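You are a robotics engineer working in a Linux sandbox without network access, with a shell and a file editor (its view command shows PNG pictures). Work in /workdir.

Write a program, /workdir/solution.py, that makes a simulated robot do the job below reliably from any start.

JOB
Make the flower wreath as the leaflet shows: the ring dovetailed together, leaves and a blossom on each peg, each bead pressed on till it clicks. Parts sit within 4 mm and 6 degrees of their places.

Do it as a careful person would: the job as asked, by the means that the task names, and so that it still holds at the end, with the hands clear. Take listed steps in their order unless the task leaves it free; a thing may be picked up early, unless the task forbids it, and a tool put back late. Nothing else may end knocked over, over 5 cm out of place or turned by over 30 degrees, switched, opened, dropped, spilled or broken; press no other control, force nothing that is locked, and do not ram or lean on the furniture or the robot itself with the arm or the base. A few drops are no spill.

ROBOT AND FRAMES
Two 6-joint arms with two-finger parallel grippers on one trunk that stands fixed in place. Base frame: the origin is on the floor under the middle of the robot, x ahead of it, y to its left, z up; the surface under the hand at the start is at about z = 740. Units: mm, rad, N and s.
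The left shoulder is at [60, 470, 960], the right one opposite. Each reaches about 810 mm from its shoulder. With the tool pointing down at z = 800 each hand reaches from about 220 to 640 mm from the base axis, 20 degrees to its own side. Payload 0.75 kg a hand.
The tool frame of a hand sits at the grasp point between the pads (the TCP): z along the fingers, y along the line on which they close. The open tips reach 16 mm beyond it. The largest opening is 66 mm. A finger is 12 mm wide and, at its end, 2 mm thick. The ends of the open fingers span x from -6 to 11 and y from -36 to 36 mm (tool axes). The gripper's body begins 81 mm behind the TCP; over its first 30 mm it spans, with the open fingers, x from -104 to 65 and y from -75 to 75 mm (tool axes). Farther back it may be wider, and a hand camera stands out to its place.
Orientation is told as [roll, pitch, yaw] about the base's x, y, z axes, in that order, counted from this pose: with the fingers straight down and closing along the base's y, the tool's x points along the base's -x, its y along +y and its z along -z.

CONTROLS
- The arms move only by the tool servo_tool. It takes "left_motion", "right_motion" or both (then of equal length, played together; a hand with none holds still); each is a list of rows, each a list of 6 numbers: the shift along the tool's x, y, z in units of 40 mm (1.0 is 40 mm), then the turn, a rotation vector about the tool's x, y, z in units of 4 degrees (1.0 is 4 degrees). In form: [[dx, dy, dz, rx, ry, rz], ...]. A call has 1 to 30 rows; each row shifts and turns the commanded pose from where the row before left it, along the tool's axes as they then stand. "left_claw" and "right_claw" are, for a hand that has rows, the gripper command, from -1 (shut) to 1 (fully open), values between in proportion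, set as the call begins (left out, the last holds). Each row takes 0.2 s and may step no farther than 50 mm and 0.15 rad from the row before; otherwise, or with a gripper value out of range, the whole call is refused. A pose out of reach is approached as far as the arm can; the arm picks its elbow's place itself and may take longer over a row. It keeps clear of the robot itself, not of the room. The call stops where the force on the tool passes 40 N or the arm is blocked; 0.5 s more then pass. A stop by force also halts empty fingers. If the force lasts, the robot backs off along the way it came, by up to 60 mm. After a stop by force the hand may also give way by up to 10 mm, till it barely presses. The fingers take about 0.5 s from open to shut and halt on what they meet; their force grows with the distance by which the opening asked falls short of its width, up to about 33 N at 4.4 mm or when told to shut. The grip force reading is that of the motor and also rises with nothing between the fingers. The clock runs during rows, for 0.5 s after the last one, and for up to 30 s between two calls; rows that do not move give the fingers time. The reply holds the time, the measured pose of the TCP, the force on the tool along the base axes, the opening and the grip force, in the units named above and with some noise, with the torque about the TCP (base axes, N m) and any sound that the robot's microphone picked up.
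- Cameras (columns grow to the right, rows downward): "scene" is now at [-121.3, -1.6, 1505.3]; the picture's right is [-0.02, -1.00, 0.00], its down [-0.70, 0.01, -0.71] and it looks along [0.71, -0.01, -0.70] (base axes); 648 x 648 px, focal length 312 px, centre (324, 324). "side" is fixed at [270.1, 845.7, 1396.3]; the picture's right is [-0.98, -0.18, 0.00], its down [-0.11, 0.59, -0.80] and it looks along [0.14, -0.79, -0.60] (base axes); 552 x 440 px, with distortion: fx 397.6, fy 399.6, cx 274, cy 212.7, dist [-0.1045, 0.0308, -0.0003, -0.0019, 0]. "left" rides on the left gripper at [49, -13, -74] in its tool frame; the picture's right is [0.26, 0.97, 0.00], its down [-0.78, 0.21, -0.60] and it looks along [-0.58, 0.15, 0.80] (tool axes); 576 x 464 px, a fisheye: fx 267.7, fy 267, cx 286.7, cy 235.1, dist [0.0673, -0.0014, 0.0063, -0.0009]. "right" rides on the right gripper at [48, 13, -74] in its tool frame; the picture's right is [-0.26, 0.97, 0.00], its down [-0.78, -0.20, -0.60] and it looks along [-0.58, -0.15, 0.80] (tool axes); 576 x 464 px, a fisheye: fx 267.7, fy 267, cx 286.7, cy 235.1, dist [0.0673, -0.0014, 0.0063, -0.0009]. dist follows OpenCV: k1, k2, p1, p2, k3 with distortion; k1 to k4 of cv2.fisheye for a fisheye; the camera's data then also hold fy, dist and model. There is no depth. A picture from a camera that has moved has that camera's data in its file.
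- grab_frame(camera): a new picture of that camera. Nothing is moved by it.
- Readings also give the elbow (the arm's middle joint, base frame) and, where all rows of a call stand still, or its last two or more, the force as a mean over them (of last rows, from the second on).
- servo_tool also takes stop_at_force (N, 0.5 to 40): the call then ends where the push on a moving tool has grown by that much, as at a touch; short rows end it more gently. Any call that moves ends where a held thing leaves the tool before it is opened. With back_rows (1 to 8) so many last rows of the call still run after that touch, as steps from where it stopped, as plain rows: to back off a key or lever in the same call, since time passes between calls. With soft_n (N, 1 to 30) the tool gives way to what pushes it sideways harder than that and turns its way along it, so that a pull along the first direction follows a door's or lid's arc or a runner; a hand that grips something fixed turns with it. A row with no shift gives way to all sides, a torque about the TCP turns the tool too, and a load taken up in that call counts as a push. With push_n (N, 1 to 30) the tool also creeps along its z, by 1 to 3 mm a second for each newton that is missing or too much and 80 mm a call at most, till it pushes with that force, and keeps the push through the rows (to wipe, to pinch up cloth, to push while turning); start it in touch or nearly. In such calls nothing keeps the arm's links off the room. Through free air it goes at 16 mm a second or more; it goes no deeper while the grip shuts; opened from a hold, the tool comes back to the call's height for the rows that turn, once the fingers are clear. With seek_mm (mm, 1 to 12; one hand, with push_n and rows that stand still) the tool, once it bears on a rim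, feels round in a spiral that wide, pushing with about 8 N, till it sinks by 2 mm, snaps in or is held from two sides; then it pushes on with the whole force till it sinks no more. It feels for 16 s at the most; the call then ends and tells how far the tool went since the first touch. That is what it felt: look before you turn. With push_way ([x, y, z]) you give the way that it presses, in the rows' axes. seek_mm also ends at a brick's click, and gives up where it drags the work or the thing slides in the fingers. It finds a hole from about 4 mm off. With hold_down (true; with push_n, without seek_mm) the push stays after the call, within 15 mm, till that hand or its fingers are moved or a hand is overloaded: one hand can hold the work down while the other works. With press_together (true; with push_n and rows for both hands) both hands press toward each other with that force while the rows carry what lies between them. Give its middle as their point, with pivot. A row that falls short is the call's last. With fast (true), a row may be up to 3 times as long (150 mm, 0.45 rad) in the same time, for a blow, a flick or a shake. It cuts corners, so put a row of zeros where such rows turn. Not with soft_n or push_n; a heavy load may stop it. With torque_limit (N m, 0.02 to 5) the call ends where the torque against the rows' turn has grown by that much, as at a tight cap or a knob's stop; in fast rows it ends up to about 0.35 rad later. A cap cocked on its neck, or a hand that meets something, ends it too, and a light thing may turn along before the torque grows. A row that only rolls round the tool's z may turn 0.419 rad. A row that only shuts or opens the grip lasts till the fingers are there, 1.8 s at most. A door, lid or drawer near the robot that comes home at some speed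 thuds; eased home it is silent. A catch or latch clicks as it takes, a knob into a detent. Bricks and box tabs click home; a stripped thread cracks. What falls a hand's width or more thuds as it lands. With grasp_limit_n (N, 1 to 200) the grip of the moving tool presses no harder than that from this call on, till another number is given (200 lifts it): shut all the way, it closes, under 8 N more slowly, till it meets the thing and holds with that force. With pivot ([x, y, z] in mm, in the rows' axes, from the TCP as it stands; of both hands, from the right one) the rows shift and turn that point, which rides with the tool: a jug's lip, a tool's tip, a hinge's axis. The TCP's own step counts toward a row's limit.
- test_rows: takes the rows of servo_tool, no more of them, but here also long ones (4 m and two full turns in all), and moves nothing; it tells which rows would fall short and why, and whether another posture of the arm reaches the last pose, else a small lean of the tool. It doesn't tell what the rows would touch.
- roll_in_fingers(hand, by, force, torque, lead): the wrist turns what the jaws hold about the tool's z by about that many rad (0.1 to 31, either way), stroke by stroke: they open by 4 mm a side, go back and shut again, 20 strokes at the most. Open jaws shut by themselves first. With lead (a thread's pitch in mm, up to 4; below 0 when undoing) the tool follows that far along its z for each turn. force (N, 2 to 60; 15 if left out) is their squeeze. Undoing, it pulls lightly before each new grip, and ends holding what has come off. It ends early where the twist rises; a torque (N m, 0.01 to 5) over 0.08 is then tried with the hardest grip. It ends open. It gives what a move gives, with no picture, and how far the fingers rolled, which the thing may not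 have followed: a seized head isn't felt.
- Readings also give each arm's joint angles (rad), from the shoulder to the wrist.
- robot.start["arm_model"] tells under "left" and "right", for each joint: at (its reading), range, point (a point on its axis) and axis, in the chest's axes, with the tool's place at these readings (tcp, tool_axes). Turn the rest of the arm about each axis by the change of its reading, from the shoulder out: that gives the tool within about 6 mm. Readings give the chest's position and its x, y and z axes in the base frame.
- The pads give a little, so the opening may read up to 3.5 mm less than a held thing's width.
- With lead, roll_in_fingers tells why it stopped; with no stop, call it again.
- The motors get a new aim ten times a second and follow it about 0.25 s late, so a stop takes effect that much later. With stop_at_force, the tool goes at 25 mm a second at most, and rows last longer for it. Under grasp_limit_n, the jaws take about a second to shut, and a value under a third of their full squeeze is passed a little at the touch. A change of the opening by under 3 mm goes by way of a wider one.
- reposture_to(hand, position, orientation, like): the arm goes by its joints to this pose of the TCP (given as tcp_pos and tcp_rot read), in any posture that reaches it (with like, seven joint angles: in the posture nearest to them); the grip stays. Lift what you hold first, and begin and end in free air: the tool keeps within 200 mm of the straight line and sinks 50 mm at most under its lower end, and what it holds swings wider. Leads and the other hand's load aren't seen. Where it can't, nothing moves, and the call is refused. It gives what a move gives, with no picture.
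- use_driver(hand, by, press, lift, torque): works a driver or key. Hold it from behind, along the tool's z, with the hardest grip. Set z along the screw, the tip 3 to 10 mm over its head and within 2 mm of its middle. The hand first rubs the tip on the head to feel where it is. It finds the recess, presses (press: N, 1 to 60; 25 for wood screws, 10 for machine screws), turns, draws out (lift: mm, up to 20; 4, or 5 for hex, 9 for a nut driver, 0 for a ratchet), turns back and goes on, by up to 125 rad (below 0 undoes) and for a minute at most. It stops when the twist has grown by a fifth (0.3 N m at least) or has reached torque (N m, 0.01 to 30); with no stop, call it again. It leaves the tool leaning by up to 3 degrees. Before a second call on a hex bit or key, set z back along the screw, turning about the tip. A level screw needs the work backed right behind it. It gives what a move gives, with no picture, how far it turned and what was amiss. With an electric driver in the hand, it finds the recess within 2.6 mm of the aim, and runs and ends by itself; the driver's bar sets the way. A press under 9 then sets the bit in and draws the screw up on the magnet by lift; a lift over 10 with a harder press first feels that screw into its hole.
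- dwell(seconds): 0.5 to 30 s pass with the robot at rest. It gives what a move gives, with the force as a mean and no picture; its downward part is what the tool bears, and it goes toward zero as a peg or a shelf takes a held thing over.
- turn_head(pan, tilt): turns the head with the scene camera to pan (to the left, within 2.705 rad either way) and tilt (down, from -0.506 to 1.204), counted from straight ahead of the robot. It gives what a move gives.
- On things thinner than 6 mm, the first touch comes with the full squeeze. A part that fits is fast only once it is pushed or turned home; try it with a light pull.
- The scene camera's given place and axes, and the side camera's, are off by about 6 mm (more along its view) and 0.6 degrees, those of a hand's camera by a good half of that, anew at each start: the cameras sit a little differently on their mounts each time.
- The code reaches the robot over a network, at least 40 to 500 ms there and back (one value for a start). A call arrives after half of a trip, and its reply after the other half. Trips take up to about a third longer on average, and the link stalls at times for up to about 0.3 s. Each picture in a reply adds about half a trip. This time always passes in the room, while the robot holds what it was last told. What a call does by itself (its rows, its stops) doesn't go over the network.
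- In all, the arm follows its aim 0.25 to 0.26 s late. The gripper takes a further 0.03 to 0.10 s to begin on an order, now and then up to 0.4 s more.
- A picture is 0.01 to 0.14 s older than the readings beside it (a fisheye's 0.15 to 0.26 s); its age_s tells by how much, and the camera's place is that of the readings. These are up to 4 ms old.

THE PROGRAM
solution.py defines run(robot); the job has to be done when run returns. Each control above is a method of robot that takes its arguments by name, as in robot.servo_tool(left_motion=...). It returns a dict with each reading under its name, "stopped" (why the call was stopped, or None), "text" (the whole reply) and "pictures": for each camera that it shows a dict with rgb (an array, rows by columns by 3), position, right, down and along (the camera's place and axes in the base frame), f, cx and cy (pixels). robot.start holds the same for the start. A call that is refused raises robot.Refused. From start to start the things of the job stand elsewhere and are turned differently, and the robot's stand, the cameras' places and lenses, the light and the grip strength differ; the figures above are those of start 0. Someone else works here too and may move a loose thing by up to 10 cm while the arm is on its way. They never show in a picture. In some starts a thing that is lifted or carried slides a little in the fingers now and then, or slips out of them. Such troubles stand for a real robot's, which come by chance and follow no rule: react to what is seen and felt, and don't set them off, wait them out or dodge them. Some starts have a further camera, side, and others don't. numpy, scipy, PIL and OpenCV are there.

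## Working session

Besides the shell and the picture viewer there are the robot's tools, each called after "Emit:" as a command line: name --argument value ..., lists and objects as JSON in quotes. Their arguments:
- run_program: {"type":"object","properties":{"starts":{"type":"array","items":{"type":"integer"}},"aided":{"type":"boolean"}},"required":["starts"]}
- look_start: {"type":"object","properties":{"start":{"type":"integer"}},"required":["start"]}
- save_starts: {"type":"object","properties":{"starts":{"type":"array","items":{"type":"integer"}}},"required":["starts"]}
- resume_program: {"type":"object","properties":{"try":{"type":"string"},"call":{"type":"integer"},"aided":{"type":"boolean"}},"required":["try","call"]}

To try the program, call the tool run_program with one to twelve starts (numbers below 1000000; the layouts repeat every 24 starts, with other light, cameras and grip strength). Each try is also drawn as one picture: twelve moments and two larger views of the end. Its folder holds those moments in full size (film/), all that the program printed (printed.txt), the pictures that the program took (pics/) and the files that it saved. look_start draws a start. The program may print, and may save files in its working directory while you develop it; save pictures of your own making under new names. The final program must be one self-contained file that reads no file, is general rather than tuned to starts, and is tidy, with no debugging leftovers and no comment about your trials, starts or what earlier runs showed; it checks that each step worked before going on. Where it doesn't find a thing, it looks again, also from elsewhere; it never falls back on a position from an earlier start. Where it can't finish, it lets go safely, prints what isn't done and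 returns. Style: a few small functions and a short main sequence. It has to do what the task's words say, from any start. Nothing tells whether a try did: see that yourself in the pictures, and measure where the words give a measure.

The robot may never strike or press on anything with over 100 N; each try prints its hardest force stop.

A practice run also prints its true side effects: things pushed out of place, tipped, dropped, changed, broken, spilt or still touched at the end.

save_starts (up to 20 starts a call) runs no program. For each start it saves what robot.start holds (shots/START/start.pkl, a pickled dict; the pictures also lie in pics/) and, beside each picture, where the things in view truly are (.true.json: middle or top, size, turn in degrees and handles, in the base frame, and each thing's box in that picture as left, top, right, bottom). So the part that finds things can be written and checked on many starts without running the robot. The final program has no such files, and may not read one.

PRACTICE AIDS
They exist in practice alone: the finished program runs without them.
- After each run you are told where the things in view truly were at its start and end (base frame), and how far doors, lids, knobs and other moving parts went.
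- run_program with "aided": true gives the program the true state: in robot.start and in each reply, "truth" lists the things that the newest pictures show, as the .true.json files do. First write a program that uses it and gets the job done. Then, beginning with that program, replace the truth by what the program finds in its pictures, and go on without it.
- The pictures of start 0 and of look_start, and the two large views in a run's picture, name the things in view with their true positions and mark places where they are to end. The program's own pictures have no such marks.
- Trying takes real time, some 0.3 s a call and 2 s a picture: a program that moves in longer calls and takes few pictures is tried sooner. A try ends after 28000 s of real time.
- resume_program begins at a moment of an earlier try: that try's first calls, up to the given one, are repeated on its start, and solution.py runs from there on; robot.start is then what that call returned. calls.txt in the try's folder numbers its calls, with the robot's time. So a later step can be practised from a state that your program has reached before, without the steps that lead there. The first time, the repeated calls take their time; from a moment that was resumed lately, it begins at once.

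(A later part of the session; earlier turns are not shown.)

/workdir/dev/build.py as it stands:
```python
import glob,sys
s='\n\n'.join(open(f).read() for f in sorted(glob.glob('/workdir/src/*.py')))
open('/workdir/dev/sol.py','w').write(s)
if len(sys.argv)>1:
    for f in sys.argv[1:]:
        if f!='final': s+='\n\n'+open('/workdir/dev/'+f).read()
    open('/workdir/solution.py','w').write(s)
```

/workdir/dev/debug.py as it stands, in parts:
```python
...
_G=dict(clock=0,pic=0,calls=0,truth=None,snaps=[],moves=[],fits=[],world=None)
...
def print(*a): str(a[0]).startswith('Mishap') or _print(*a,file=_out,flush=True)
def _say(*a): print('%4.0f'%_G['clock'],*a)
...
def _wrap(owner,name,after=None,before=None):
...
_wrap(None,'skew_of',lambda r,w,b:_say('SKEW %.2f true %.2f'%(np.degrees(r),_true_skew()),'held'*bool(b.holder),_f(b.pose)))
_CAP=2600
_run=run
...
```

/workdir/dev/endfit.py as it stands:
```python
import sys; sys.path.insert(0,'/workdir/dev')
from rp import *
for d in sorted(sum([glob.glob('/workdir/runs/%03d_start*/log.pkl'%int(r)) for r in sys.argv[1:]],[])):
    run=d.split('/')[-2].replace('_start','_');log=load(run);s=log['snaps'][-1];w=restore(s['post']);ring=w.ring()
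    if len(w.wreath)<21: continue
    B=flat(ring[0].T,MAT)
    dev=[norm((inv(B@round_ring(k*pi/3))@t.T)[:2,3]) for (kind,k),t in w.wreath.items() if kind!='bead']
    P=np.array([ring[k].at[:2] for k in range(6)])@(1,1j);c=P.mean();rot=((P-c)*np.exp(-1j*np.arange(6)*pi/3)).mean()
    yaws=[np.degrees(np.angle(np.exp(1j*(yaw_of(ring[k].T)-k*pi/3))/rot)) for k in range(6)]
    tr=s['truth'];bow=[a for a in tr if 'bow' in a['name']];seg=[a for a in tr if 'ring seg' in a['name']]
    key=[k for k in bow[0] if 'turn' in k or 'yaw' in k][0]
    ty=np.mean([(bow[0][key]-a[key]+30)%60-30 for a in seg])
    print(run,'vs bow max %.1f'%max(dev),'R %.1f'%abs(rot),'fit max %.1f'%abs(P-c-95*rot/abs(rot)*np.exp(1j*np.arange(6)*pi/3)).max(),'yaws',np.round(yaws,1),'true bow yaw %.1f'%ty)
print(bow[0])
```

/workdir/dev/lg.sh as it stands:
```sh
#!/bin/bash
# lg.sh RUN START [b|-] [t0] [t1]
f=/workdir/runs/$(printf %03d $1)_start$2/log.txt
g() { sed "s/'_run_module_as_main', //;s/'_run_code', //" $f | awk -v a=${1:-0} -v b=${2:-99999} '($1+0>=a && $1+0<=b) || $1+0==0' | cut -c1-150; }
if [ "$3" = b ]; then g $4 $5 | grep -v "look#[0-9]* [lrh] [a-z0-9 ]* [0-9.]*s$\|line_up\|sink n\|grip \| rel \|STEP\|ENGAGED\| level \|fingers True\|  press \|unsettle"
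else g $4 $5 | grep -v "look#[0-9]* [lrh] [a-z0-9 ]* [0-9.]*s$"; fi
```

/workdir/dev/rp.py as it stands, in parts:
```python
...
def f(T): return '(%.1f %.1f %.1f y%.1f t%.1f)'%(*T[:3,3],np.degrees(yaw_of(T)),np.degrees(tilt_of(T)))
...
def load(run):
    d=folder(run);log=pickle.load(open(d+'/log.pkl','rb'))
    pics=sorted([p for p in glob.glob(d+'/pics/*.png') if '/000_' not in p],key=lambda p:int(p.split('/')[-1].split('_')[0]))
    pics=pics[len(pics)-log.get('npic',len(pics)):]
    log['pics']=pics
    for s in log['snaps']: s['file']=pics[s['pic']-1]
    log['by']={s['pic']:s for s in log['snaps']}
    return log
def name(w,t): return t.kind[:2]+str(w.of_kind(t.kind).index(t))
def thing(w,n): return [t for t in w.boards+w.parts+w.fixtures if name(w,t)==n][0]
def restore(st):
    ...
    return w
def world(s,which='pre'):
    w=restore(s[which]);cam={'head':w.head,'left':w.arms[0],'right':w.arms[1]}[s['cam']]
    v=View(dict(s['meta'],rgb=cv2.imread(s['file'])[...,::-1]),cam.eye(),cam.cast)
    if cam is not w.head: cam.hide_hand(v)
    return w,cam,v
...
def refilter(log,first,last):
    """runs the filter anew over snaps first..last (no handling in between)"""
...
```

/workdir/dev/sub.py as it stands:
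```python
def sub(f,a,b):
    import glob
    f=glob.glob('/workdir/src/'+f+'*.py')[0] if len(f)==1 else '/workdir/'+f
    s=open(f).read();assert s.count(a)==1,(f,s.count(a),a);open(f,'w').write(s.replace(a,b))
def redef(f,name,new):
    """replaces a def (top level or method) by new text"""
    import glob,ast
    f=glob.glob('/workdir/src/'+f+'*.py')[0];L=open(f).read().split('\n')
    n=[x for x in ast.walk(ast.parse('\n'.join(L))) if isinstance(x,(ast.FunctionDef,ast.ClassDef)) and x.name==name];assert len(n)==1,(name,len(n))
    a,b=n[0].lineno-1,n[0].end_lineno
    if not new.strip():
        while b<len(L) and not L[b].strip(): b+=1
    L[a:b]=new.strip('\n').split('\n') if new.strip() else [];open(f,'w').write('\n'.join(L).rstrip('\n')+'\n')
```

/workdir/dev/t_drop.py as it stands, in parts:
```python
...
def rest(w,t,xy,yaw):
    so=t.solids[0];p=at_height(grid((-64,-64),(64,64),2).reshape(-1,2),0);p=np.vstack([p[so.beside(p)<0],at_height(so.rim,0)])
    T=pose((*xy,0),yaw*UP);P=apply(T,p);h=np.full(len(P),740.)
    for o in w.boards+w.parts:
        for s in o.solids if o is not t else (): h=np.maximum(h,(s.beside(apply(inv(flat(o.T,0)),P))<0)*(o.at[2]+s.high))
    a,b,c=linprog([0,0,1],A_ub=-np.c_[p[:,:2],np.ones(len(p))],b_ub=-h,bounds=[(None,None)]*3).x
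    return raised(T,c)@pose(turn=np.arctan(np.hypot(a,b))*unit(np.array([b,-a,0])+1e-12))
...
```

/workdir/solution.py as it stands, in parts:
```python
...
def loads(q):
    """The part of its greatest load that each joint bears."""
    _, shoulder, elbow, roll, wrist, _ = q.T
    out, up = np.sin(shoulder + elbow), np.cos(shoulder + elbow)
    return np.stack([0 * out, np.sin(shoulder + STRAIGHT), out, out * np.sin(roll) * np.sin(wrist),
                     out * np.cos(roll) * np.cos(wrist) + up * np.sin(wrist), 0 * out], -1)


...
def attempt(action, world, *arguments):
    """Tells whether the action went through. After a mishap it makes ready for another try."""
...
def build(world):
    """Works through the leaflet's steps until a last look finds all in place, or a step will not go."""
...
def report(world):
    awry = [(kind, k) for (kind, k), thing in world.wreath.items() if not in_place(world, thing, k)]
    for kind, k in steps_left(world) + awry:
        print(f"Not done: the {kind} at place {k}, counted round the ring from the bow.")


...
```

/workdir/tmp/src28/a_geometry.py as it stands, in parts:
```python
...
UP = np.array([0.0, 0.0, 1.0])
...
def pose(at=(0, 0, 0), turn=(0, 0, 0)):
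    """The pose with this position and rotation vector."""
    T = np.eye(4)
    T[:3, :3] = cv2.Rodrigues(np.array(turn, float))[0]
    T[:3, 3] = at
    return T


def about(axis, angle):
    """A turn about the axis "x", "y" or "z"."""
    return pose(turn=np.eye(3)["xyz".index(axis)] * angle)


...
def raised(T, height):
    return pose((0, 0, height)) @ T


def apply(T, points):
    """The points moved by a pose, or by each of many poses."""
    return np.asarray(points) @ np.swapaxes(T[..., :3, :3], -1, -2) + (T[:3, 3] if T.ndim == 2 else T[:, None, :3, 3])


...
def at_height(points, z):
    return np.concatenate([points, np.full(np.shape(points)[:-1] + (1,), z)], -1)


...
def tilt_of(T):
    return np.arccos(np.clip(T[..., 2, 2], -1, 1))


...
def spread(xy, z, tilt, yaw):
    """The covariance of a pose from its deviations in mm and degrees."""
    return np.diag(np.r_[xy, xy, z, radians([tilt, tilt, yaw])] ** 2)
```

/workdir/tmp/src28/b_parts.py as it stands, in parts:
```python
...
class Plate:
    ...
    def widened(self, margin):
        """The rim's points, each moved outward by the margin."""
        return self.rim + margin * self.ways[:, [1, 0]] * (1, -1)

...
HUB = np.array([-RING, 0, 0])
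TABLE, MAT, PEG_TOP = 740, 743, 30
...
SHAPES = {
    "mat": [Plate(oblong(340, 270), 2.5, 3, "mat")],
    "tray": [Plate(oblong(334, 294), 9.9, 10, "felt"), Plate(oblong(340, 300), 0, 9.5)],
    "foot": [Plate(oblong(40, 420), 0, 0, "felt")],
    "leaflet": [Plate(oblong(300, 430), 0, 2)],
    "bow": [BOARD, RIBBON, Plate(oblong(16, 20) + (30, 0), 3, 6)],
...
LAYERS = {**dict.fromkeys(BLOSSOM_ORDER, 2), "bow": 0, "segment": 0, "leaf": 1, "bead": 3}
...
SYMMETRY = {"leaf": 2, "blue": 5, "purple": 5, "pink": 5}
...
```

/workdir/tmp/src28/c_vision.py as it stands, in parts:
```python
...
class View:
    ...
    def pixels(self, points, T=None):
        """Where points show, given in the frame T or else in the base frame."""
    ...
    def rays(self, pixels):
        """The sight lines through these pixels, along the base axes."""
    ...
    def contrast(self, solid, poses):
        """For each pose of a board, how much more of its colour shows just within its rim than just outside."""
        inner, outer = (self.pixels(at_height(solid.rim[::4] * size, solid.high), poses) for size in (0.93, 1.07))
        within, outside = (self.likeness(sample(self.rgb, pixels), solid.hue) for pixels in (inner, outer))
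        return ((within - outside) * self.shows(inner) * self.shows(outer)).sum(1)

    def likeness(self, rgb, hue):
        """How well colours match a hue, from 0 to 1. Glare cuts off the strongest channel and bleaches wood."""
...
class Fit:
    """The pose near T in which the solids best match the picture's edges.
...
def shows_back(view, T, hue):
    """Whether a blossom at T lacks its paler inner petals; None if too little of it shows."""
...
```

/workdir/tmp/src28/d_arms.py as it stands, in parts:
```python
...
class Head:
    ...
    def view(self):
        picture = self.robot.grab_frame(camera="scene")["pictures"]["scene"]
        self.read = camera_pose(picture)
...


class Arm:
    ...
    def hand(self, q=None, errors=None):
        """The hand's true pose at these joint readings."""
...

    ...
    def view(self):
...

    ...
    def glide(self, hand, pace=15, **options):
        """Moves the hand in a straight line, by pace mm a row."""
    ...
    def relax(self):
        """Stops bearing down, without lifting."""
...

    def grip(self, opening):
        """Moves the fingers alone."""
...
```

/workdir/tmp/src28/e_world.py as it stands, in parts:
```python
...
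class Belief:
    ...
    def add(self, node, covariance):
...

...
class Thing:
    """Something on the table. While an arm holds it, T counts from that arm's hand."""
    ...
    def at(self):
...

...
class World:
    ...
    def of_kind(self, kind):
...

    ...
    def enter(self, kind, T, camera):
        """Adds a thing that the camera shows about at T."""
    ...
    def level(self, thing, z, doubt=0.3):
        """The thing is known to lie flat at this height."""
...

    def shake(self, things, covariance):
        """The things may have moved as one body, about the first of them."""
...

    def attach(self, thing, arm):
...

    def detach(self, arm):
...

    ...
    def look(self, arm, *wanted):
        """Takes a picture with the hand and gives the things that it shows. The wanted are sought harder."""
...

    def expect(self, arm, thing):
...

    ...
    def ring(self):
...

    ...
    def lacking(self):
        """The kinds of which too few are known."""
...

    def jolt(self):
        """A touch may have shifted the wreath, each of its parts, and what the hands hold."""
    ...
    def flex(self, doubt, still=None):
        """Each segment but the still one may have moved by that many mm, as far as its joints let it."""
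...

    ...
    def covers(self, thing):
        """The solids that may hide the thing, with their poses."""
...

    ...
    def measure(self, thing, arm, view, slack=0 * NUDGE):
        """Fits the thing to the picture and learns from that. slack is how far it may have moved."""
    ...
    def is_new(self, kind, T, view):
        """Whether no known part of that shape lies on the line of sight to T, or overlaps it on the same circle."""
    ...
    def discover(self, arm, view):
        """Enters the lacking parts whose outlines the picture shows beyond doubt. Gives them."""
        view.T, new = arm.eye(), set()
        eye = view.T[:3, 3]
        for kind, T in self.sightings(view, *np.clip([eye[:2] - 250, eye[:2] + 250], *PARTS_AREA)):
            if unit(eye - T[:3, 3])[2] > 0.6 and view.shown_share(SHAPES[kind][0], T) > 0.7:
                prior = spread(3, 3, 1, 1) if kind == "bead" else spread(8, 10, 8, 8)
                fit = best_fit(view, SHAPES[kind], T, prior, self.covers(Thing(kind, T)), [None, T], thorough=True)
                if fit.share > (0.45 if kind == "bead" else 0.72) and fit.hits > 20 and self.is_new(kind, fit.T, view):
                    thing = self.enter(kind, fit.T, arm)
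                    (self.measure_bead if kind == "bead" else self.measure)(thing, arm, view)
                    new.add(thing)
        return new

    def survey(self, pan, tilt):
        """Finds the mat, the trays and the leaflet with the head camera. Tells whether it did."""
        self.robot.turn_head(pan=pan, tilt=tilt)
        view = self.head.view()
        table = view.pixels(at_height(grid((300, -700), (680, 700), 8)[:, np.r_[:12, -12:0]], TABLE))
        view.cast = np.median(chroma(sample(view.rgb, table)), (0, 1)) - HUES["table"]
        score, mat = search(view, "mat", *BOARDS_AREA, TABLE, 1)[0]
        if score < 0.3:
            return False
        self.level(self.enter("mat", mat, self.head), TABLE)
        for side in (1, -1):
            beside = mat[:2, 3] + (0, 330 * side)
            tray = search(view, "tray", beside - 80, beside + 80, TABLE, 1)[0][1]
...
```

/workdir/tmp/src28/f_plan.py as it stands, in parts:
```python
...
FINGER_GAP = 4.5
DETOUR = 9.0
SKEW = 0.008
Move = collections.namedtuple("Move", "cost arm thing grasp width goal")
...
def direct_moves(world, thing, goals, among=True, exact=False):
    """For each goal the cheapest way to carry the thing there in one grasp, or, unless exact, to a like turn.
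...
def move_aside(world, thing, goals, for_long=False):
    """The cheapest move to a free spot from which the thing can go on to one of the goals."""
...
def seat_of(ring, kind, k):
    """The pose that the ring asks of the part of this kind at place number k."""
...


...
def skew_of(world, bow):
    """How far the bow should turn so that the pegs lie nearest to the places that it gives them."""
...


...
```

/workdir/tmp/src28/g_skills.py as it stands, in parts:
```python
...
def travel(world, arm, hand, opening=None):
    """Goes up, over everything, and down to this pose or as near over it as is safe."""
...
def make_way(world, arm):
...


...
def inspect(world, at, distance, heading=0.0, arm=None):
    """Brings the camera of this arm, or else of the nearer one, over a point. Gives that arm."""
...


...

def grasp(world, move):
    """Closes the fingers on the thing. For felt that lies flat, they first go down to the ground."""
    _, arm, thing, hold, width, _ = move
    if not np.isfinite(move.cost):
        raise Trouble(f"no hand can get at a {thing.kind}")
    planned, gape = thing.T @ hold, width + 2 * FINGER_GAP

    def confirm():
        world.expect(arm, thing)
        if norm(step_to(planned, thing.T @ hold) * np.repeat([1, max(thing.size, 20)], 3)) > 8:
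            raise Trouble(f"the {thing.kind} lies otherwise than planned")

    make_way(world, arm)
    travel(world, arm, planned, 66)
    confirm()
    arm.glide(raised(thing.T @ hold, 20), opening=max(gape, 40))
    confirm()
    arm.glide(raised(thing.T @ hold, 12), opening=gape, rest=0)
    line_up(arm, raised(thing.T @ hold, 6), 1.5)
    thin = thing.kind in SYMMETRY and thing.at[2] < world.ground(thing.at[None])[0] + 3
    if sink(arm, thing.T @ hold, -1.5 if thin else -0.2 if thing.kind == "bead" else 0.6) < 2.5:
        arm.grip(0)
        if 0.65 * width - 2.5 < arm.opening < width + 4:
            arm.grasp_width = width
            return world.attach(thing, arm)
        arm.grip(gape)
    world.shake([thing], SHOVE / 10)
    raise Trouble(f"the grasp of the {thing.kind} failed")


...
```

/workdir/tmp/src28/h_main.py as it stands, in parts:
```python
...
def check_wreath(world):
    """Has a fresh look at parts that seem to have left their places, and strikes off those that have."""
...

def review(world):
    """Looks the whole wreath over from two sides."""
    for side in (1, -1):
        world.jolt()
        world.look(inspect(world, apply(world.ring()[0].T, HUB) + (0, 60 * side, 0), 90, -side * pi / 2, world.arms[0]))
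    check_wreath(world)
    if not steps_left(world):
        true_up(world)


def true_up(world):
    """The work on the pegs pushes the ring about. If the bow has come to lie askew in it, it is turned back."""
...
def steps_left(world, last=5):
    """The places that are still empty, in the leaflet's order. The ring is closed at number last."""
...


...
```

```bash
cd /workdir; sed -n 1,48p src/b_parts.py; sed -n 103,122p src/b_parts.py; cat > dev/e1.py <<'EOF'
from sub import *
sub('g','''            arm.grasp_width = width
            return world.attach(thing, arm)
''','''            arm.grasp_width = width
            return
''')
sub('g','''    grasp(world, move)
    if lift:''','''    grasp(world, move)
    world.attach(move.thing, move.arm)
    if lift:''')
redef('g','let_go','''
def release(arm):
    """Opens the fingers a little and draws the hand up."""
    arm.grip(arm.grasp_width + 2 * FINGER_GAP + 1)
    arm.glide(raised(arm.hand(), 30), pace=10, rest=0)
    arm.glide(raised(arm.hand(), 20), opening=66)


def let_go(world, arm, goal):
    """Stops pressing, releases the held thing and looks how it has come to rest."""
    thing = arm.held
    arm.relax()
    world.jolt()
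    world.detach(arm)
    world.shake([thing], spread(1.5, 2, 3, 3))
    release(arm)
    world.expect(arm, thing)
    if thing.kind != "bead" and abs(thing.at[2] - goal[2, 3]) < 2.2 and tilt_of(thing.T) < 0.04:
        world.level(thing, goal[2, 3])
''')
redef('g','swivel','''
def swivel(world, move):
    """Turns the bow within the play of its joints, into line with the rest of the ring. It is never lifted."""
    arm, bow = move.arm, move.thing
    grasp(world, move)
    try:
        for _ in range(3):
            world.flex(1)
            if bow not in world.look(arm) or abs(skew := skew_of(world, bow)) < SKEW / 3:
                break
            arm.glide(pose(bow.at, np.clip(skew, -0.03, 0.03) * UP) @ pose(-bow.at) @ arm.hand(), free=False)
    finally:
        world.flex(1)
        release(arm)
''')
sub('f','SKEW = 0.008','SKEW = 0.011')
redef('h','review','''
def review(world):
    """Looks the whole wreath over from two sides."""
    for side in (1, -1):
        world.jolt()
        beside_middle = apply(world.ring()[0].T, HUB) + (0, 60 * side, 0)
        world.look(inspect(world, beside_middle, 90, -side * pi / 2, world.arms[0]))
    check_wreath(world)
    if not steps_left(world) and world.ring()[0].nudges < 2:
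        true_up(world, world.ring()[0])
''')
redef('h','true_up','''
def true_up(world, bow):
    """The work on the pegs pushes the ring about. If the bow has come to lie askew in it, it is turned back."""
    world.level(bow, MAT)
    move = direct_moves(world, bow, [bow.T])[0]
    if move.cost > 30:
        return
    make_way(world, move.arm)
    travel(world, move.arm, bow.T @ move.grasp, 66)
    world.flex(1.5)
    if bow in world.look(move.arm, bow) and abs(skew_of(world, bow)) > SKEW:
        bow.nudges += 1
        swivel(world, move)
        review(world)
''')
open('/workdir/src/c_vision.py','a').write('''

def search_leaning(view, kind, known):
    """Likely poses of a piece of felt that leans on something: at the largest patch of its colour beside the known."""
    solid = SHAPES[kind][0]
    patch = np.uint8((view.likeness(cv2.blur(view.rgb, (3, 3)), solid.hue) > 0.5) & (view.blind == 0))
    for T in known:
        cv2.fillPoly(patch, [np.int32(view.pixels(at_height(solid.widened(3), solid.high), T))], 0)
    count, _, stats, middles = cv2.connectedComponentsWithStats(cv2.erode(patch, np.ones((5, 5))))
    if count < 2:
        return []
    ray, eye, size = view.rays(middles[1 + stats[1:, -1].argmax()]), view.T[:3, 3], norm(solid.outline, axis=1).max()
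    turns = itertools.product(range(0, 360, 15), range(15, 91, 15), range(0, 360 // SYMMETRY[kind], 9))
    poses = np.array([about("z", way) @ about("y", tilt) @ about("z", spin) for way, tilt, spin in radians(list(turns))])
    heights = MAT + 3 - apply(poses, at_height(solid.rim, 0))[..., 2].min(1)
    poses[:, :3, 3] = eye + np.outer(heights - eye[2], ray / ray[2])
    poses = poses[poses[:, :3, 2] @ ray < -0.4]
    return poses[np.argsort(-view.contrast(solid, poses))[:12]]
''')
EOF
cd dev; python3 e1.py; cd ..; python3 dev/build.py; cat > dev/t_lean.py <<'EOF'
from rp import *
log=load(sys.argv[1]);kind=sys.argv[2]
for n in range(int(sys.argv[3]),int(sys.argv[4])+1):
    if n not in log['by']: continue
    s=log['by'][n];w,c,v=world(s,'post');t=time.time()
    known=[x.T for x in w.of_kind(kind) if x.at[2]<790]
    P=search_leaning(v,kind,known)
    F=sorted([Fit(v,SHAPES[kind],T,spread(8,10,15,15),w.covers(Thing(kind,T))) for T in P],key=lambda x:-x.merit)
    print(n,'%.1fs'%(time.time()-t),*['%d %.2f %s n%s back %s;'%(x.hits,x.share,x.T[:3,3].round(),x.T[:3,2].round(1),shows_back(v,x.T,kind)) for x in F[:2] if x.hits],[(a['centre'],a.get('tilt')) for a in s['truth'] if 'bloss' in a['name'] and a.get('tilt',0)>10])
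EOF
python3 dev/t_lean.py 28_102 blue 135 165
```

```text
# ------------------------------------------------------------------ shapes of the parts

class Plate:
    """A flat outline (counter-clockwise) between two heights. With no hue it only hides others."""

    def __init__(self, outline, low, high, hue=None):
        self.outline, self.low, self.high, self.hue = np.array(outline, float), low, high, hue
        sides = np.roll(self.outline, -1, 0) - self.outline
        corner, share = along_loop(self.outline, int(min(norm(sides, axis=1).sum() / 1.7, 400)))
        self.rim = self.outline[corner] + sides[corner] * share
        self.ways = at_height(unit(sides[corner]), 0)
        self.cell = max(0.25, np.ptp(self.outline) / 600)
        self.origin = self.outline.min(0) - 12
        filled = np.zeros(((np.ptp(self.outline, axis=0) + 24) / self.cell).astype(int)[::-1], np.uint8)
        cv2.fillPoly(filled, [np.int32((self.outline - self.origin) / self.cell * 16)], 1, shift=4)
        self.field = self.cell * (cv2.distanceTransform(1 - filled, cv2.DIST_L2, 5)
                                  - cv2.distanceTransform(filled, cv2.DIST_L2, 5))

    def beside(self, points):
        """How far the points lie outside the outline (12 mm at most)."""
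        return np.minimum(sample(self.field, (points[..., :2] - self.origin) / self.cell, 12), 12)

    def widened(self, margin):
        """The rim's points, each moved outward by the margin."""
        return self.rim + margin * self.ways[:, [1, 0]] * (1, -1)

    def crossings(self, points, eye):
        """For the sight lines to the points: how far they miss the solid before the points, and at all."""
        way = unit(eye - points)
        run = (np.linspace(self.low, self.high, 5)[:, None] - points[:, 2]) / (way[:, 2] + 1e-9)
        miss = self.beside(points + run[..., None] * way)
        return np.where(run > 1.2, miss, 12).min(0), miss.min(0)

    def edges(self, pixels, eye):
        """Edge points, their normals in the picture, which are creases, and the side's width in pixels."""
        count = len(self.rim)
        points = np.vstack([at_height(self.rim, self.high), at_height(self.rim, self.low)])
        ways = np.tile(self.ways, (2, 1))
        places = pixels(points)
        normals = unit(pixels(points + 0.1 * ways) - places)[:, ::-1] * (-1, 1)
        facing = (eye - points)[:, 0] * ways[:, 1] > (eye - points)[:, 1] * ways[:, 0]
        side = facing * np.tile(abs(((places[:count] - places[count:]) * normals[:count]).sum(1)), 2)
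        upper = np.arange(2 * count) < count
        keep = upper | (side > 3.5)
        return points[keep], normals[keep], (upper & (side > 1.5))[keep], side[keep]


class Lump(Plate):
RING = 95
HUB = np.array([-RING, 0, 0])
TABLE, MAT, PEG_TOP = 740, 743, 30
BLOSSOM_ORDER = ("blue", "purple", "pink", "purple", "blue")
BOARD = Plate(segment_outline(), 0, 8.7, "wood")
RIBBON = Plate([(15, 28), (10, 34), (-9, 34), (-13, 27), (-13, -27), (-9, -34), (10, -34), (15, -28)], 9, 26)
BEAD = Lump(lathe([(7.3, -7), (7.75, -4.4), (8, -1.9), (8, 0.8), (7.6, 3.1), (6.8, 4.7), (5.6, 5.8), (3.8, 6.5),
                   (0.5, 6.9)]), "yellow")
SHAPES = {
    "mat": [Plate(oblong(340, 270), 2.5, 3, "mat")],
    "tray": [Plate(oblong(334, 294), 9.9, 10, "felt"), Plate(oblong(340, 300), 0, 9.5)],
    "foot": [Plate(oblong(40, 420), 0, 0, "felt")],
    "leaflet": [Plate(oblong(300, 430), 0, 2)],
    "bow": [BOARD, RIBBON, Plate(oblong(16, 20) + (30, 0), 3, 6)],
    "segment": [BOARD, Plate(disc(2.9), 14, PEG_TOP), Plate(oblong(8, 8), 9, 14)],
    "leaf": [Plate(leaf_outline(), 0, 4, "green")],
    "bead": [BEAD],
    **{hue: [Plate(petal_outline(28, 13.6, 10.9, 0), 0, 3, hue),
             Plate(petal_outline(19.15, 9.1, 7.3, pi / 5), 3, 6, hue)] for hue in set(BLOSSOM_ORDER)},
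}
135 0.3s 62 0.84 [517.  -5. 756.] n[ 0.5 -0.5  0.7] back True; 64 0.81 [516.  -5. 757.] n[ 0.5 -0.5  0.7] back True; [([516.0, -13.0, 759.0], 136)]
136 0.3s 64 0.83 [517.  -6. 756.] n[ 0.5 -0.5  0.7] back True; 57 0.79 [517.  -7. 755.] n[ 0.5 -0.5  0.7] back True; [([516.0, -13.0, 759.0], 136)]
137 0.1s [([516.0, -13.0, 759.0], 136)]
138 0.3s 87 0.81 [516.  -5. 758.] n[ 0.5 -0.5  0.7] back True; 84 0.79 [516.  -5. 758.] n[ 0.5 -0.5  0.7] back True; [([516.0, -13.0, 759.0], 136)]
139 0.2s 88 0.80 [517.  -5. 756.] n[ 0.5 -0.5  0.7] back True; 88 0.79 [512.  -5. 766.] n[-0.7  0.6 -0.3] back True; [([516.0, -13.0, 759.0], 136)]
140 0.3s 86 0.80 [516.  -5. 758.] n[ 0.5 -0.5  0.7] back True; 85 0.80 [516.  -5. 757.] n[ 0.5 -0.5  0.7] back True; [([516.0, -13.0, 759.0], 136)]
142 0.0s [([516.0, -13.0, 759.0], 136)]
143 0.0s [([516.0, -13.0, 759.0], 136)]
144 0.0s [([516.0, -13.0, 759.0], 136)]
145 0.0s [([516.0, -13.0, 759.0], 136)]
146 0.0s [([516.0, -13.0, 759.0], 136)]
147 0.0s [([516.0, -13.0, 759.0], 136)]
148 0.0s [([516.0, -13.0, 759.0], 136)]
149 0.0s [([516.0, -13.0, 759.0], 136)]
150 0.0s [([516.0, -13.0, 759.0], 136)]
151 0.1s 41 0.30 [863. 102. 759.] n[-0.5 -0.3  0.8] back None; 38 0.32 [862. 106. 763.] n[-0.5 -0.3  0.8] back None; [([516.0, -13.0, 759.0], 136)]
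152 0.0s [([516.0, -13.0, 759.0], 136)]
153 0.0s [([516.0, -13.0, 759.0], 136)]
154 0.2s 72 0.69 [524.   6. 764.] n[ 0.5 -0.5  0.7] back True; 74 0.62 [512.  -8. 755.] n[ 0.5 -0.4  0.7] back True; [([516.0, -13.0, 759.0], 136)]
155 0.2s 81 0.78 [515.  -5. 756.] n[ 0.5 -0.5  0.7] back True; 82 0.73 [517.  -5. 757.] n[ 0.5 -0.5  0.7] back True; [([516.0, -13.0, 759.0], 136)]
156 0.2s 80 0.53 [517.  -5. 753.] n[ 0.5 -0.5  0.7] back True; 60 0.45 [515.  -2. 756.] n[ 0.4 -0.4  0.8] back None; [([516.0, -13.0, 759.0], 136)]
157 0.2s 12 0.20 [528. -16. 756.] n[-0.2  0.2  1. ] back None; 7 0.07 [530. -27. 774.] n[ 0.5 -0.8 -0.1] back None; [([516.0, -13.0, 759.0], 136)]
158 0.2s 70 0.85 [515.  -5. 760.] n[ 0.5 -0.5  0.7] back None; 42 0.92 [522.  -2. 751.] n[-1.  -0.   0.3] back None; [([516.0, -13.0, 759.0], 136)]
159 0.2s 78 0.65 [520.  -3. 753.] n[ 0.4 -0.5  0.8] back True; 71 0.65 [516.  -4. 756.] n[ 0.4 -0.5  0.8] back True; [([516.0, -13.0, 759.0], 136)]
160 0.0s [([516.0, -13.0, 759.0], 136)]
161 0.2s 42 1.00 [509.  -6. 750.] n[0.6 0.  0.8] back None; 38 1.00 [511.  -9. 760.] n[ 0.6 -0.3  0.7] back None; [([516.0, -13.0, 759.0], 136)]
162 0.0s [([516.0, -13.0, 759.0], 136)]
164 0.0s [([516.0, -13.0, 759.0], 136)]
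165 0.0s [([516.0, -13.0, 759.0], 136)]
```

```bash
cd /workdir; cat > dev/e1.py <<'EOF'
from sub import *
redef('c','search_leaning','''
def search_leaning(view, kind, known):
    """Likely poses of felt that leans on something: at the largest patch of its colour beside the known poses."""
    solid = SHAPES[kind][0]
    patch = np.uint8((view.likeness(cv2.blur(view.rgb, (3, 3)), solid.hue) > 0.5) & (view.blind == 0))
    for T in known:
        cv2.fillPoly(patch, [np.int32(view.pixels(at_height(solid.widened(3), solid.high), T))], 0)
    count, _, stats, middles = cv2.connectedComponentsWithStats(cv2.erode(patch, np.ones((5, 5))))
    if count < 2:
        return []
    ray, eye = view.rays(middles[1 + stats[1:, cv2.CC_STAT_AREA].argmax()]), view.T[:3, 3]
    turns = radians(list(itertools.product(range(0, 360, 15), range(0, 76, 15), range(0, 360 // SYMMETRY[kind], 9))))
    poses = np.array([about("z", way) @ about("y", tilt) @ about("z", spin) for way, tilt, spin in turns])
    heights = MAT + 3 - apply(poses, at_height(solid.rim, 0))[..., 2].min(1)
    poses[:, :3, 3] = eye + np.outer(heights - eye[2], ray / ray[2])
    poses = poses[poses[:, :3, 2] @ ray < -0.4]
    return poses[np.argsort(-view.contrast(solid, poses))[:12]] if ray[2] < -0.5 else []
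''')
sub('e','''                    new.add(thing)
        return new
''','''                    new.add(thing)
        fallen = sorted(self.lacking() & set(SYMMETRY)) if self.wreath else ()
        return new | {self.discover_leaning(kind, arm, view) for kind in fallen} - {None}

    def discover_leaning(self, kind, arm, view):
        """Enters and gives a fallen piece of felt that does not lie flat, if the picture shows one."""
        fits = [Fit(view, SHAPES[kind], T, spread(8, 10, 15, 15), self.covers(Thing(kind, T)))
                for T in search_leaning(view, kind, [thing.pose for thing in self.of_kind(kind)])]
        fit = max((fit for fit in fits if fit.hits > 55 and tilt_of(fit.T) < 1.5), key=lambda fit: fit.merit, default=None)
        if fit is None or fit.share < 0.72 or not self.is_new(kind, fit.T, view):
            return None
        thing = self.enter(kind, fit.T, arm)
        self.measure(thing, arm, view)
        return thing
''')
EOF
cd dev; python3 e1.py; cd ..; python3 dev/build.py; cat > dev/t_lean2.py <<'EOF'
from rp import *
log=load('28_102')
for n,w,c,v,seen in refilter(log,138,141):
    print(n,[(name(w,t),f(t.T),t.face_down) for t in w.of_kind('blue') if t in seen])
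t=w.of_kind('blue')[1];t0=time.time()
g=seat_of(w.ring(),'blue',5)
m=move_aside(w,t,[g]);print(m.cost,m.arm.side,m.width,(t.T@m.grasp).round(2),m.grasp[:3,3],f(m.goal),time.time()-t0)
t.face_down=False
m=direct_moves(w,t,[g])[0];print(m.cost,m.arm.side,m.width,(t.T@m.grasp).round(2),m.grasp[:3,3],f(m.goal),time.time()-t0)
m=move_aside(w,t,[g]);print(m.cost,m.arm.side,m.width,(t.T@m.grasp).round(2),m.grasp[:3,3],f(m.goal),time.time()-t0)
EOF
python3 dev/t_lean2.py; grep -n "1100\.\|110[0-3]" runs/028_start102/calls.txt | cut -c1-100 | head -5
```

```text
138 [('bl0', '(402.2 186.9 757.0 y47.2 t0.0)', False)]
139 []
140 [('bl0', '(402.3 186.9 757.0 y47.2 t0.0)', False)]
1100:1100 2494.7 s grab_frame
1101:1101 2498.2 s servo_tool
1102:1102 2498.3 s grab_frame
1103:1103 2505.6 s servo_toolTraceback (most recent call last):
  File "/workdir/dev/t_lean2.py", line 5, in <module>
    t=w.of_kind('blue')[1];t0=time.time()
      ~~~~~~~~~~~~~~~~~^^^
IndexError: list index out of range
```

```bash
cd /workdir; cat > dev/e1.py <<'EOF'
from sub import *
redef('e','discover_leaning','''
    def discover_leaning(self, kind, arm, view):
        """Enters and gives a fallen piece of felt that does not lie flat, if the picture shows one."""
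        fits = [Fit(view, SHAPES[kind], T, spread(8, 10, 15, 15), self.covers(Thing(kind, T)))
                for T in search_leaning(view, kind, [thing.pose for thing in self.of_kind(kind)])]
        taken = [other.at for other in self.parts if LAYERS[other.kind] == LAYERS[kind]]
        fits = [fit for fit in fits if fit.hits > 55 and fit.share > 0.72 and tilt_of(fit.T) < 1.5
                and all(norm(at - fit.T[:3, 3]) > 12 for at in taken)]
        if not fits:
            return None
        thing = self.enter(kind, max(fits, key=lambda fit: fit.merit).T, arm)
        self.measure(thing, arm, view)
        return thing
''')
EOF
cd dev; python3 e1.py; cd ..; python3 dev/build.py; python3 dev/t_lean2.py; awk '$2>1060 && $2<1104' runs/028_start102/calls.txt | cut -c1-60 | head -30
```

```text
138 [('bl0', '(402.2 186.9 757.0 y47.2 t0.0)', False), ('bl1', '(516.3 -5.3 757.5 y-79.6 t43.9)', True)]
139 [('bl1', '(516.4 -5.1 757.2 y-79.6 t44.1)', True)]
140 [('bl0', '(402.3 186.9 757.0 y47.2 t0.0)', False), ('bl1', '(516.5 -5.4 757.1 y-79.5 t43.9)', True)]
4.600786010181192 right 50 [[  0.92  -0.39   0.08 520.12]
 [ -0.4   -0.86   0.32  -3.91]
 [ -0.05  -0.33  -0.94 756.57]
 [  0.     0.     0.     1.  ]] [-0.25  3.9   0.62] (502.0 -312.0 798.0 y173.7 t110.0) 0.5018396377563477
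inf left 50 [[  0.32   0.14  -0.94 514.39]
 [  0.63  -0.77   0.1   -9.11]
 [ -0.7   -0.63  -0.33 757.23]
 [  0.     0.     0.     1.  ]] [ 2.5  -3.35  0.91] (544.2 103.9 757.0 y-0.6 t0.0) 0.6926100254058838
10.55551006410324 right 50 [[  0.98  -0.13   0.13 514.28]
 [ -0.18  -0.85   0.49  -6.63]
 [  0.05  -0.5   -0.86 759.84]
 [  0.     0.     0.     1.  ]] [-1.05 -3.22  1.5 ] (436.0 84.0 743.0 y-42.0 t0.0) 2.9356722831726074
634 1064.6 s servo_tool
635 1069.1 s servo_tool
636 1070.5 s servo_tool
637 1071.9 s servo_tool
638 1072.7 s reposture_to
639 1073.4 s servo_tool
640 1080.0 s servo_tool
641 1082.8 s servo_tool
642 1082.8 s grab_frame
643 1084.9 s servo_tool
644 1085.0 s grab_frame
645 1092.2 s servo_tool
646 1098.7 s servo_tool
647 1099.9 s servo_tool
648 1099.9 s grab_frame
```

```bash
cd /workdir; sed -i 's/^_CAP=2600/_CAP=2200/' dev/debug.py; cat > dev/mkres.py <<'EOF'
"""mkres.py RUN_S pic : writes dev/resume.py that starts from the world before that picture"""
from rp import *
import base64,inspect as I,rp
s=load(sys.argv[1])['by'][int(sys.argv[2])]
src=open('/workdir/dev/rp.py').read();src=src[src.index('def name('):src.index('def world(')]
open('/workdir/dev/resume.py','w').write('import zlib,base64\n'+src+'''
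def _run(robot):
    w=restore(_pk.loads(base64.b64decode(%r)));w.robot=robot;_G.update(world=w,planned=1)
    for c in [w.head]+w.arms: c.robot=robot
    w.lost={thing(w,n) for n in %r}
    build(w);attempt(recover,w);attempt(make_way,w,None);report(w)
'''%(base64.b64encode(pickle.dumps(s['pre'])),sys.argv[3:]))
print('resume at call',s['call']-1)
EOF
python3 dev/mkres.py 28_102 135 bl1; cat dev/build.py; cat > dev/skew.py <<'EOF'
_skew=skew_of
def skew_of(w,b):
    r=_skew(w,b)
    if 'bias' not in _G: _G['bias']=0 if abs(r)>SKEW else .022*np.sign(r);_say('BIAS',_G['bias'])
    return r+_G['bias']
_wrap(None,'swivel',lambda *a:_G.update(bias=0))
EOF
python3 dev/build.py debug.py skew.py resume.py; ls -la solution.py
```

```text
resume at call 641
import glob,sys
s='\n\n'.join(open(f).read() for f in sorted(glob.glob('/workdir/src/*.py')))
open('/workdir/dev/sol.py','w').write(s)
if len(sys.argv)>1:
    for f in sys.argv[1:]:
        if f!='final': s+='\n\n'+open('/workdir/dev/'+f).read()
    open('/workdir/solution.py','w').write(s)
-rw-r--r-- 1 agent agent 393295 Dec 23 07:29 solution.py
```

Emit:
resume_program --try "028_start102" --call 641 --aided true

```text
start 102: the program ran to its end; ended at 1869 s after 446 calls; force stops 2, the hardest at 40 N; side effects: none; picture: runs/029_start102/film.png
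truly, at the start (base frame, mm): bow segment middle [365.0, 23.0, 756.0], turned -16.0 degrees; ring segment middle [495.0, 176.0, 758.0], turned 176.0 degrees; leaf spray middle [583.0, -112.0, 762.0], turned -90.0 degrees; felt blossom middle [515.0, -306.0, 763.0], turned -67.0 degrees; ring segment middle [585.0, 436.0, 765.0], turned -35.0 degrees; leaf spray middle [503.0, -112.0, 762.0], turned -90.0 degrees; felt blossom middle [570.0, -225.0, 763.0], turned -44.0 degrees; ring segment middle [455.0, 307.0, 765.0], turned -99.0 degrees; leaf spray middle [423.0, -112.0, 762.0], turned -90.0 degrees; felt blossom middle [464.0, -225.0, 763.0], turned -21.0 degrees; ring segment middle [357.0, 223.0, 762.0], turned -69.0 degrees; leaf spray middle [343.0, -112.0, 762.0], turned -90.0 degrees; felt blossom middle [413.0, -305.0, 763.0], turned 2.0 degrees; ring segment middle [611.0, 629.0, 755.0], turned 48.0 degrees; leaf spray middle [400.0, 466.0, 762.0], turned 0.0 degrees; felt blossom middle [357.0, -226.0, 763.0], turned 25.0 degrees
truly, at the end (base frame, mm): bow segment middle [502.0, 181.0, 756.0], turned -30.0 degrees; ring segment middle [402.0, 20.0, 758.0], turned 150.0 degrees; leaf spray middle [496.0, 14.0, 755.0], turned -153.0 degrees; felt blossom middle [546.0, 95.0, 760.0], turned -91.0 degrees; ring segment middle [360.0, 99.0, 758.0], turned 89.0 degrees; leaf spray middle [355.0, 97.0, 755.0], turned -91.0 degrees; felt blossom middle [355.0, 95.0, 760.0], turned 160.0 degrees; ring segment middle [540.0, 94.0, 758.0], turned -91.0 degrees; leaf spray middle [544.0, 97.0, 755.0], turned -90.0 degrees; felt blossom middle [401.0, 13.0, 760.0], turned 150.0 degrees; ring segment middle [492.0, 17.0, 758.0], turned -150.0 degrees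; leaf spray middle [403.0, 179.0, 755.0], turned -146.0 degrees; felt blossom middle [495.0, 12.0, 760.0], turned 139.0 degrees; ring segment middle [408.0, 176.0, 758.0], turned 30.0 degrees; leaf spray middle [402.0, 14.0, 755.0], turned 149.0 degrees; felt blossom middle [403.0, 181.0, 760.0], turned 29.0 degrees
```

```bash
cd /workdir; sh dev/lg.sh 29 102 b | cut -c1-180 | head -70; python3 dev/endfit.py 29
```

```text
   0 ring (533.1 78.2 743.0 y-20.0 t0.0) 3 errors [array([ 1.3, -0.8,  0.1, -1.2,  0.8,  3.9]), array([ 0.3,  0. , -0.4,  1.6, -1.3, -1.7])]
   0 SEEK bl1 (481.8 12.8 818.2 y24.0 t60.9)
1089  look#1 l bl0 bo0 le0 le1 le3 le4 ma0 pi0 pu0 se0 se1 se3 se4 tr1 MISS bl1 0.8s
1092  look#2 l bl0 bo0 le0 le1 le3 le4 ma0 pi0 pu0 se0 se1 se3 se4 tr1 MISS bl1 0.7s
1107  look#3 l bl0 bo0 le0 le1 le3 le4 ma0 pi0 pu0 se0 se1 se3 se4 tr1 MISS bl1 0.9s
1107 GATHER {'blue'}
1122 NEW bl1(516.3 -5.2 757.5 y-79.5 t43.8)
1122 gathered, lacking set()
1122 PICK call 12 bl1 right cost 7.9 w50 (516.3 -5.2 757.5 y-79.5 t43.8) lean 3 at [-1.  -3.2  1.5] to (480.0 -180.0 798.0 y173.7 t110.0)
1165 TIPPED bl1 (477.4 -197.7 756.5 y3.8 t16.8) False
1165 PICK call 31 bl1 right cost 2.0 w50 (477.4 -197.7 756.5 y3.8 t16.8) lean 16 at [-2.   1.5 -1.3] to (326.0 -70.0 750.0 y-42.0 t0.0)
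1197 PUT bl1 (325.5 -71.5 750.0 y-41.8 t0.0)
1197 PICK call 52 bl1 left cost 2.9 w50 (325.5 -71.5 750.0 y-41.8 t0.0) lean 30 at [-1.3  3.9  3. ] to (542.9 102.5 757.0 y-1.4 t0.0)
1223 STOPPED stopped in row 1 (left hand): the force on the tool passed its limit at 40 N (the readings are from after the stop); the commanded pose i
1223 TEXT stopped in row 1 (left hand): the force on the tool passed its limit at 40 N (the readings are from after the stop); the commanded pose is n
1223 TROUBLE the left arm stopped: stopped in row 1 (left hand): the force on the tool passed its limit at 40 N (the readin ['advance', 'handle', 'gra
1227 PICK call 69 bl1 left cost 2.1 w50 (325.2 -71.6 750.2 y-41.8 t0.0) lean 30 at [-1.3  3.9  2.8] to (542.5 102.6 757.0 y-1.4 t0.0)
1259 PUT bl1 (543.6 102.9 757.2 y-0.4 t0.0) 5[0.1 -1.0 0.6|-0.0 0.3 -0.0]
1261 STRIKE pu0 (494.5 22.7 757.0 y162.1 t0.1)
1268 STRAIGHTEN pu0
1268 PICK call 102 pu0 right cost 3.4 w50 (494.5 22.7 756.9 y162.1 t0.1) lean 30 at [3.3 2.4 3.3] to (494.3 22.3 757.0 y155.7 t0.0)
1300 PUT pu0 (495.6 21.1 757.0 y157.0 t0.0) 4[-0.7 0.2 0.2|-0.3 -0.3 2.1]
1316  bead be2 True (634.4 224.6 750.0 y0.0 t0.0) -0.20
1316 PICK call 128 be2 left cost 1.4 w16 (634.4 224.6 750.0 y0.0 t0.0) lean 21 at [ 0.   0.  -1.6] to (401.4 187.1 770.0 y59.4 t0.0)
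1334  bead be2 True (634.4 224.8 750.0 y0.0 t0.0) -0.20 -0.28
1336  bead be2 True (634.5 224.9 750.0 y0.0 t0.0) -0.20 -0.28 -0.24
1359 PRESS call 151 (401.8 186.1 771.6 y59.1 t0.2)
1360 TEXT heard: snap
1360 PRESSED True (402.2 185.8 770.3 y59.0 t0.4)
1365  bead be2 True (401.8 185.8 770.1 y0.0 t0.0) -0.25
1365 PUT be2 (401.8 185.8 770.1 y0.0 t0.0) 1[0.1 -0.6 0.4|-0.1 -0.1 0.7]
1379  bead be1 True (619.5 361.3 757.0 y0.0 t0.0) -0.28
1379 PICK call 160 be1 left cost 0.9 w16 (619.5 361.3 757.0 y0.0 t0.0) lean 11 at [ 0.  0. -2.] to (353.8 104.6 770.0 y-150.3 t0.0)
1396  bead be1 True (619.1 361.3 757.0 y0.0 t0.0) -0.28 -0.30
1397  bead be1 True (619.4 361.2 757.0 y0.0 t0.0) -0.28 -0.30 -0.32
1424 PRESS call 184 (354.1 103.6 770.7 y-150.4 t0.3)
1426 TEXT heard: snap
1426 PRESSED True (353.9 103.8 768.4 y-150.3 t0.2)
1431  bead be1 True (354.4 103.2 770.1 y0.0 t0.0) -0.30
1431 PUT be1 (354.4 103.2 770.1 y0.0 t0.0) 2[0.2 0.0 0.0|-0.0 0.1 0.2]
1436  bead be0 True (297.0 374.1 747.9 y48.0 t148.0) 0.03
1436 PICK call 192 be0 left cost 9.0 w16 (297.0 374.1 747.9 y48.0 t148.0) lean -32 at [0.6 0.  1. ] to (436.0 370.0 758.0 y-150.0 t90.0)
1445  bead be0 True (297.5 373.9 747.9 y48.0 t148.0) 0.03
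1447  bead be0 True (294.9 370.2 747.9 y48.0 t148.0) 0.03
1462  look#42 l bo0 le0 ma0 se3 tr0 MISS be0 0.4s
1478  bead be0 True (438.3 372.7 758.3 y36.0 t82.0) 0.10
1478 PUT be0 (438.3 372.7 758.3 y36.0 t82.0)
1478 PICK call 221 be0 left cost 0.7 w16 (438.3 372.7 758.3 y36.0 t82.0) lean 21 at [ 1.6  0.  -0.2] to (590.0 546.0 757.7 y-60.0 t5.7)
1486  bead be0 True (438.4 372.8 758.3 y36.0 t82.0) 0.10 0.13
1488  bead be0 True (438.5 372.7 758.3 y36.0 t82.0) 0.10 0.13 0.17
1512  bead be0 True (586.7 554.1 757.0 y0.0 t0.0)
1512 PUT be0 (586.7 554.1 757.0 y0.0 t0.0)
1517  bead be0 True (582.5 558.2 758.3 y168.0 t82.0) 0.17
1521  bead be3 True (365.6 597.5 747.0 y0.0 t0.0) -0.26
1521 PICK call 246 be3 left cost 1.1 w16 (365.6 597.5 747.0 y0.0 t0.0) lean 21 at [ 0.   0.  -1.6] to (400.6 21.0 770.0 y59.3 t0.0)
1524  bead be3 True (365.3 597.6 747.0 y0.0 t0.0) -0.26 -0.28
1526  bead be3 True (365.8 597.1 747.0 y0.0 t0.0) -0.26 -0.28 -0.30
1550 PRESS call 266 (400.1 21.6 770.7 y59.6 t0.2)
1551 TEXT heard: snap
1551 PRESSED True (400.1 21.5 769.8 y59.7 t0.3)
1556  bead be3 True (400.4 21.4 770.0 y0.0 t0.0) -0.25
1556 PUT be3 (400.4 21.4 770.0 y0.0 t0.0) 3[0.1 -0.1 0.2|-0.1 -0.1 0.5]
1567  bead be4 True (696.2 522.0 747.0 y0.0 t0.0) -0.11
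1567 PICK call 276 be4 left cost 56.6 w16 (696.2 522.0 747.0 y0.0 t0.0) lean -42 at [ 0.   0.  -1.6] to (480.0 546.0 757.0 y-150.0 t0.0)
1577  bead be4 True (696.0 522.9 747.0 y0.0 t0.0) -0.11
1579  bead be4 True (695.6 522.5 747.0 y0.0 t0.0) -0.11
1609  bead be4 True (486.2 555.4 757.0 y0.0 t0.0)
1609 PUT be4 (486.2 555.4 757.0 y0.0 t0.0)
1609 PICK call 302 be0 left cost 1.4 w16 (582.7 557.7 758.8 y168.0 t81.9) lean 21 at [ 1.6  0.  -0.2] to (502.0 502.0 757.7 y-90.0 t5.7)
1624  bead be0 True (583.1 556.6 758.3 y168.0 t82.0) 0.17 0.15
029_102 vs bow max 1.9 R 94.7 fit max 1.1 yaws [ 0.1  0.2 -1.   0.2  0.5  0.3] true bow yaw 0.4
{'name': 'bow segment', 'centre': [502.0, 181.0, 756.0], 'size': [120.0, 70.0, 26.0], 'yaw': -30.0, 'tilt': 0, 'foot_top_z': [743.0, 769.0]}
```

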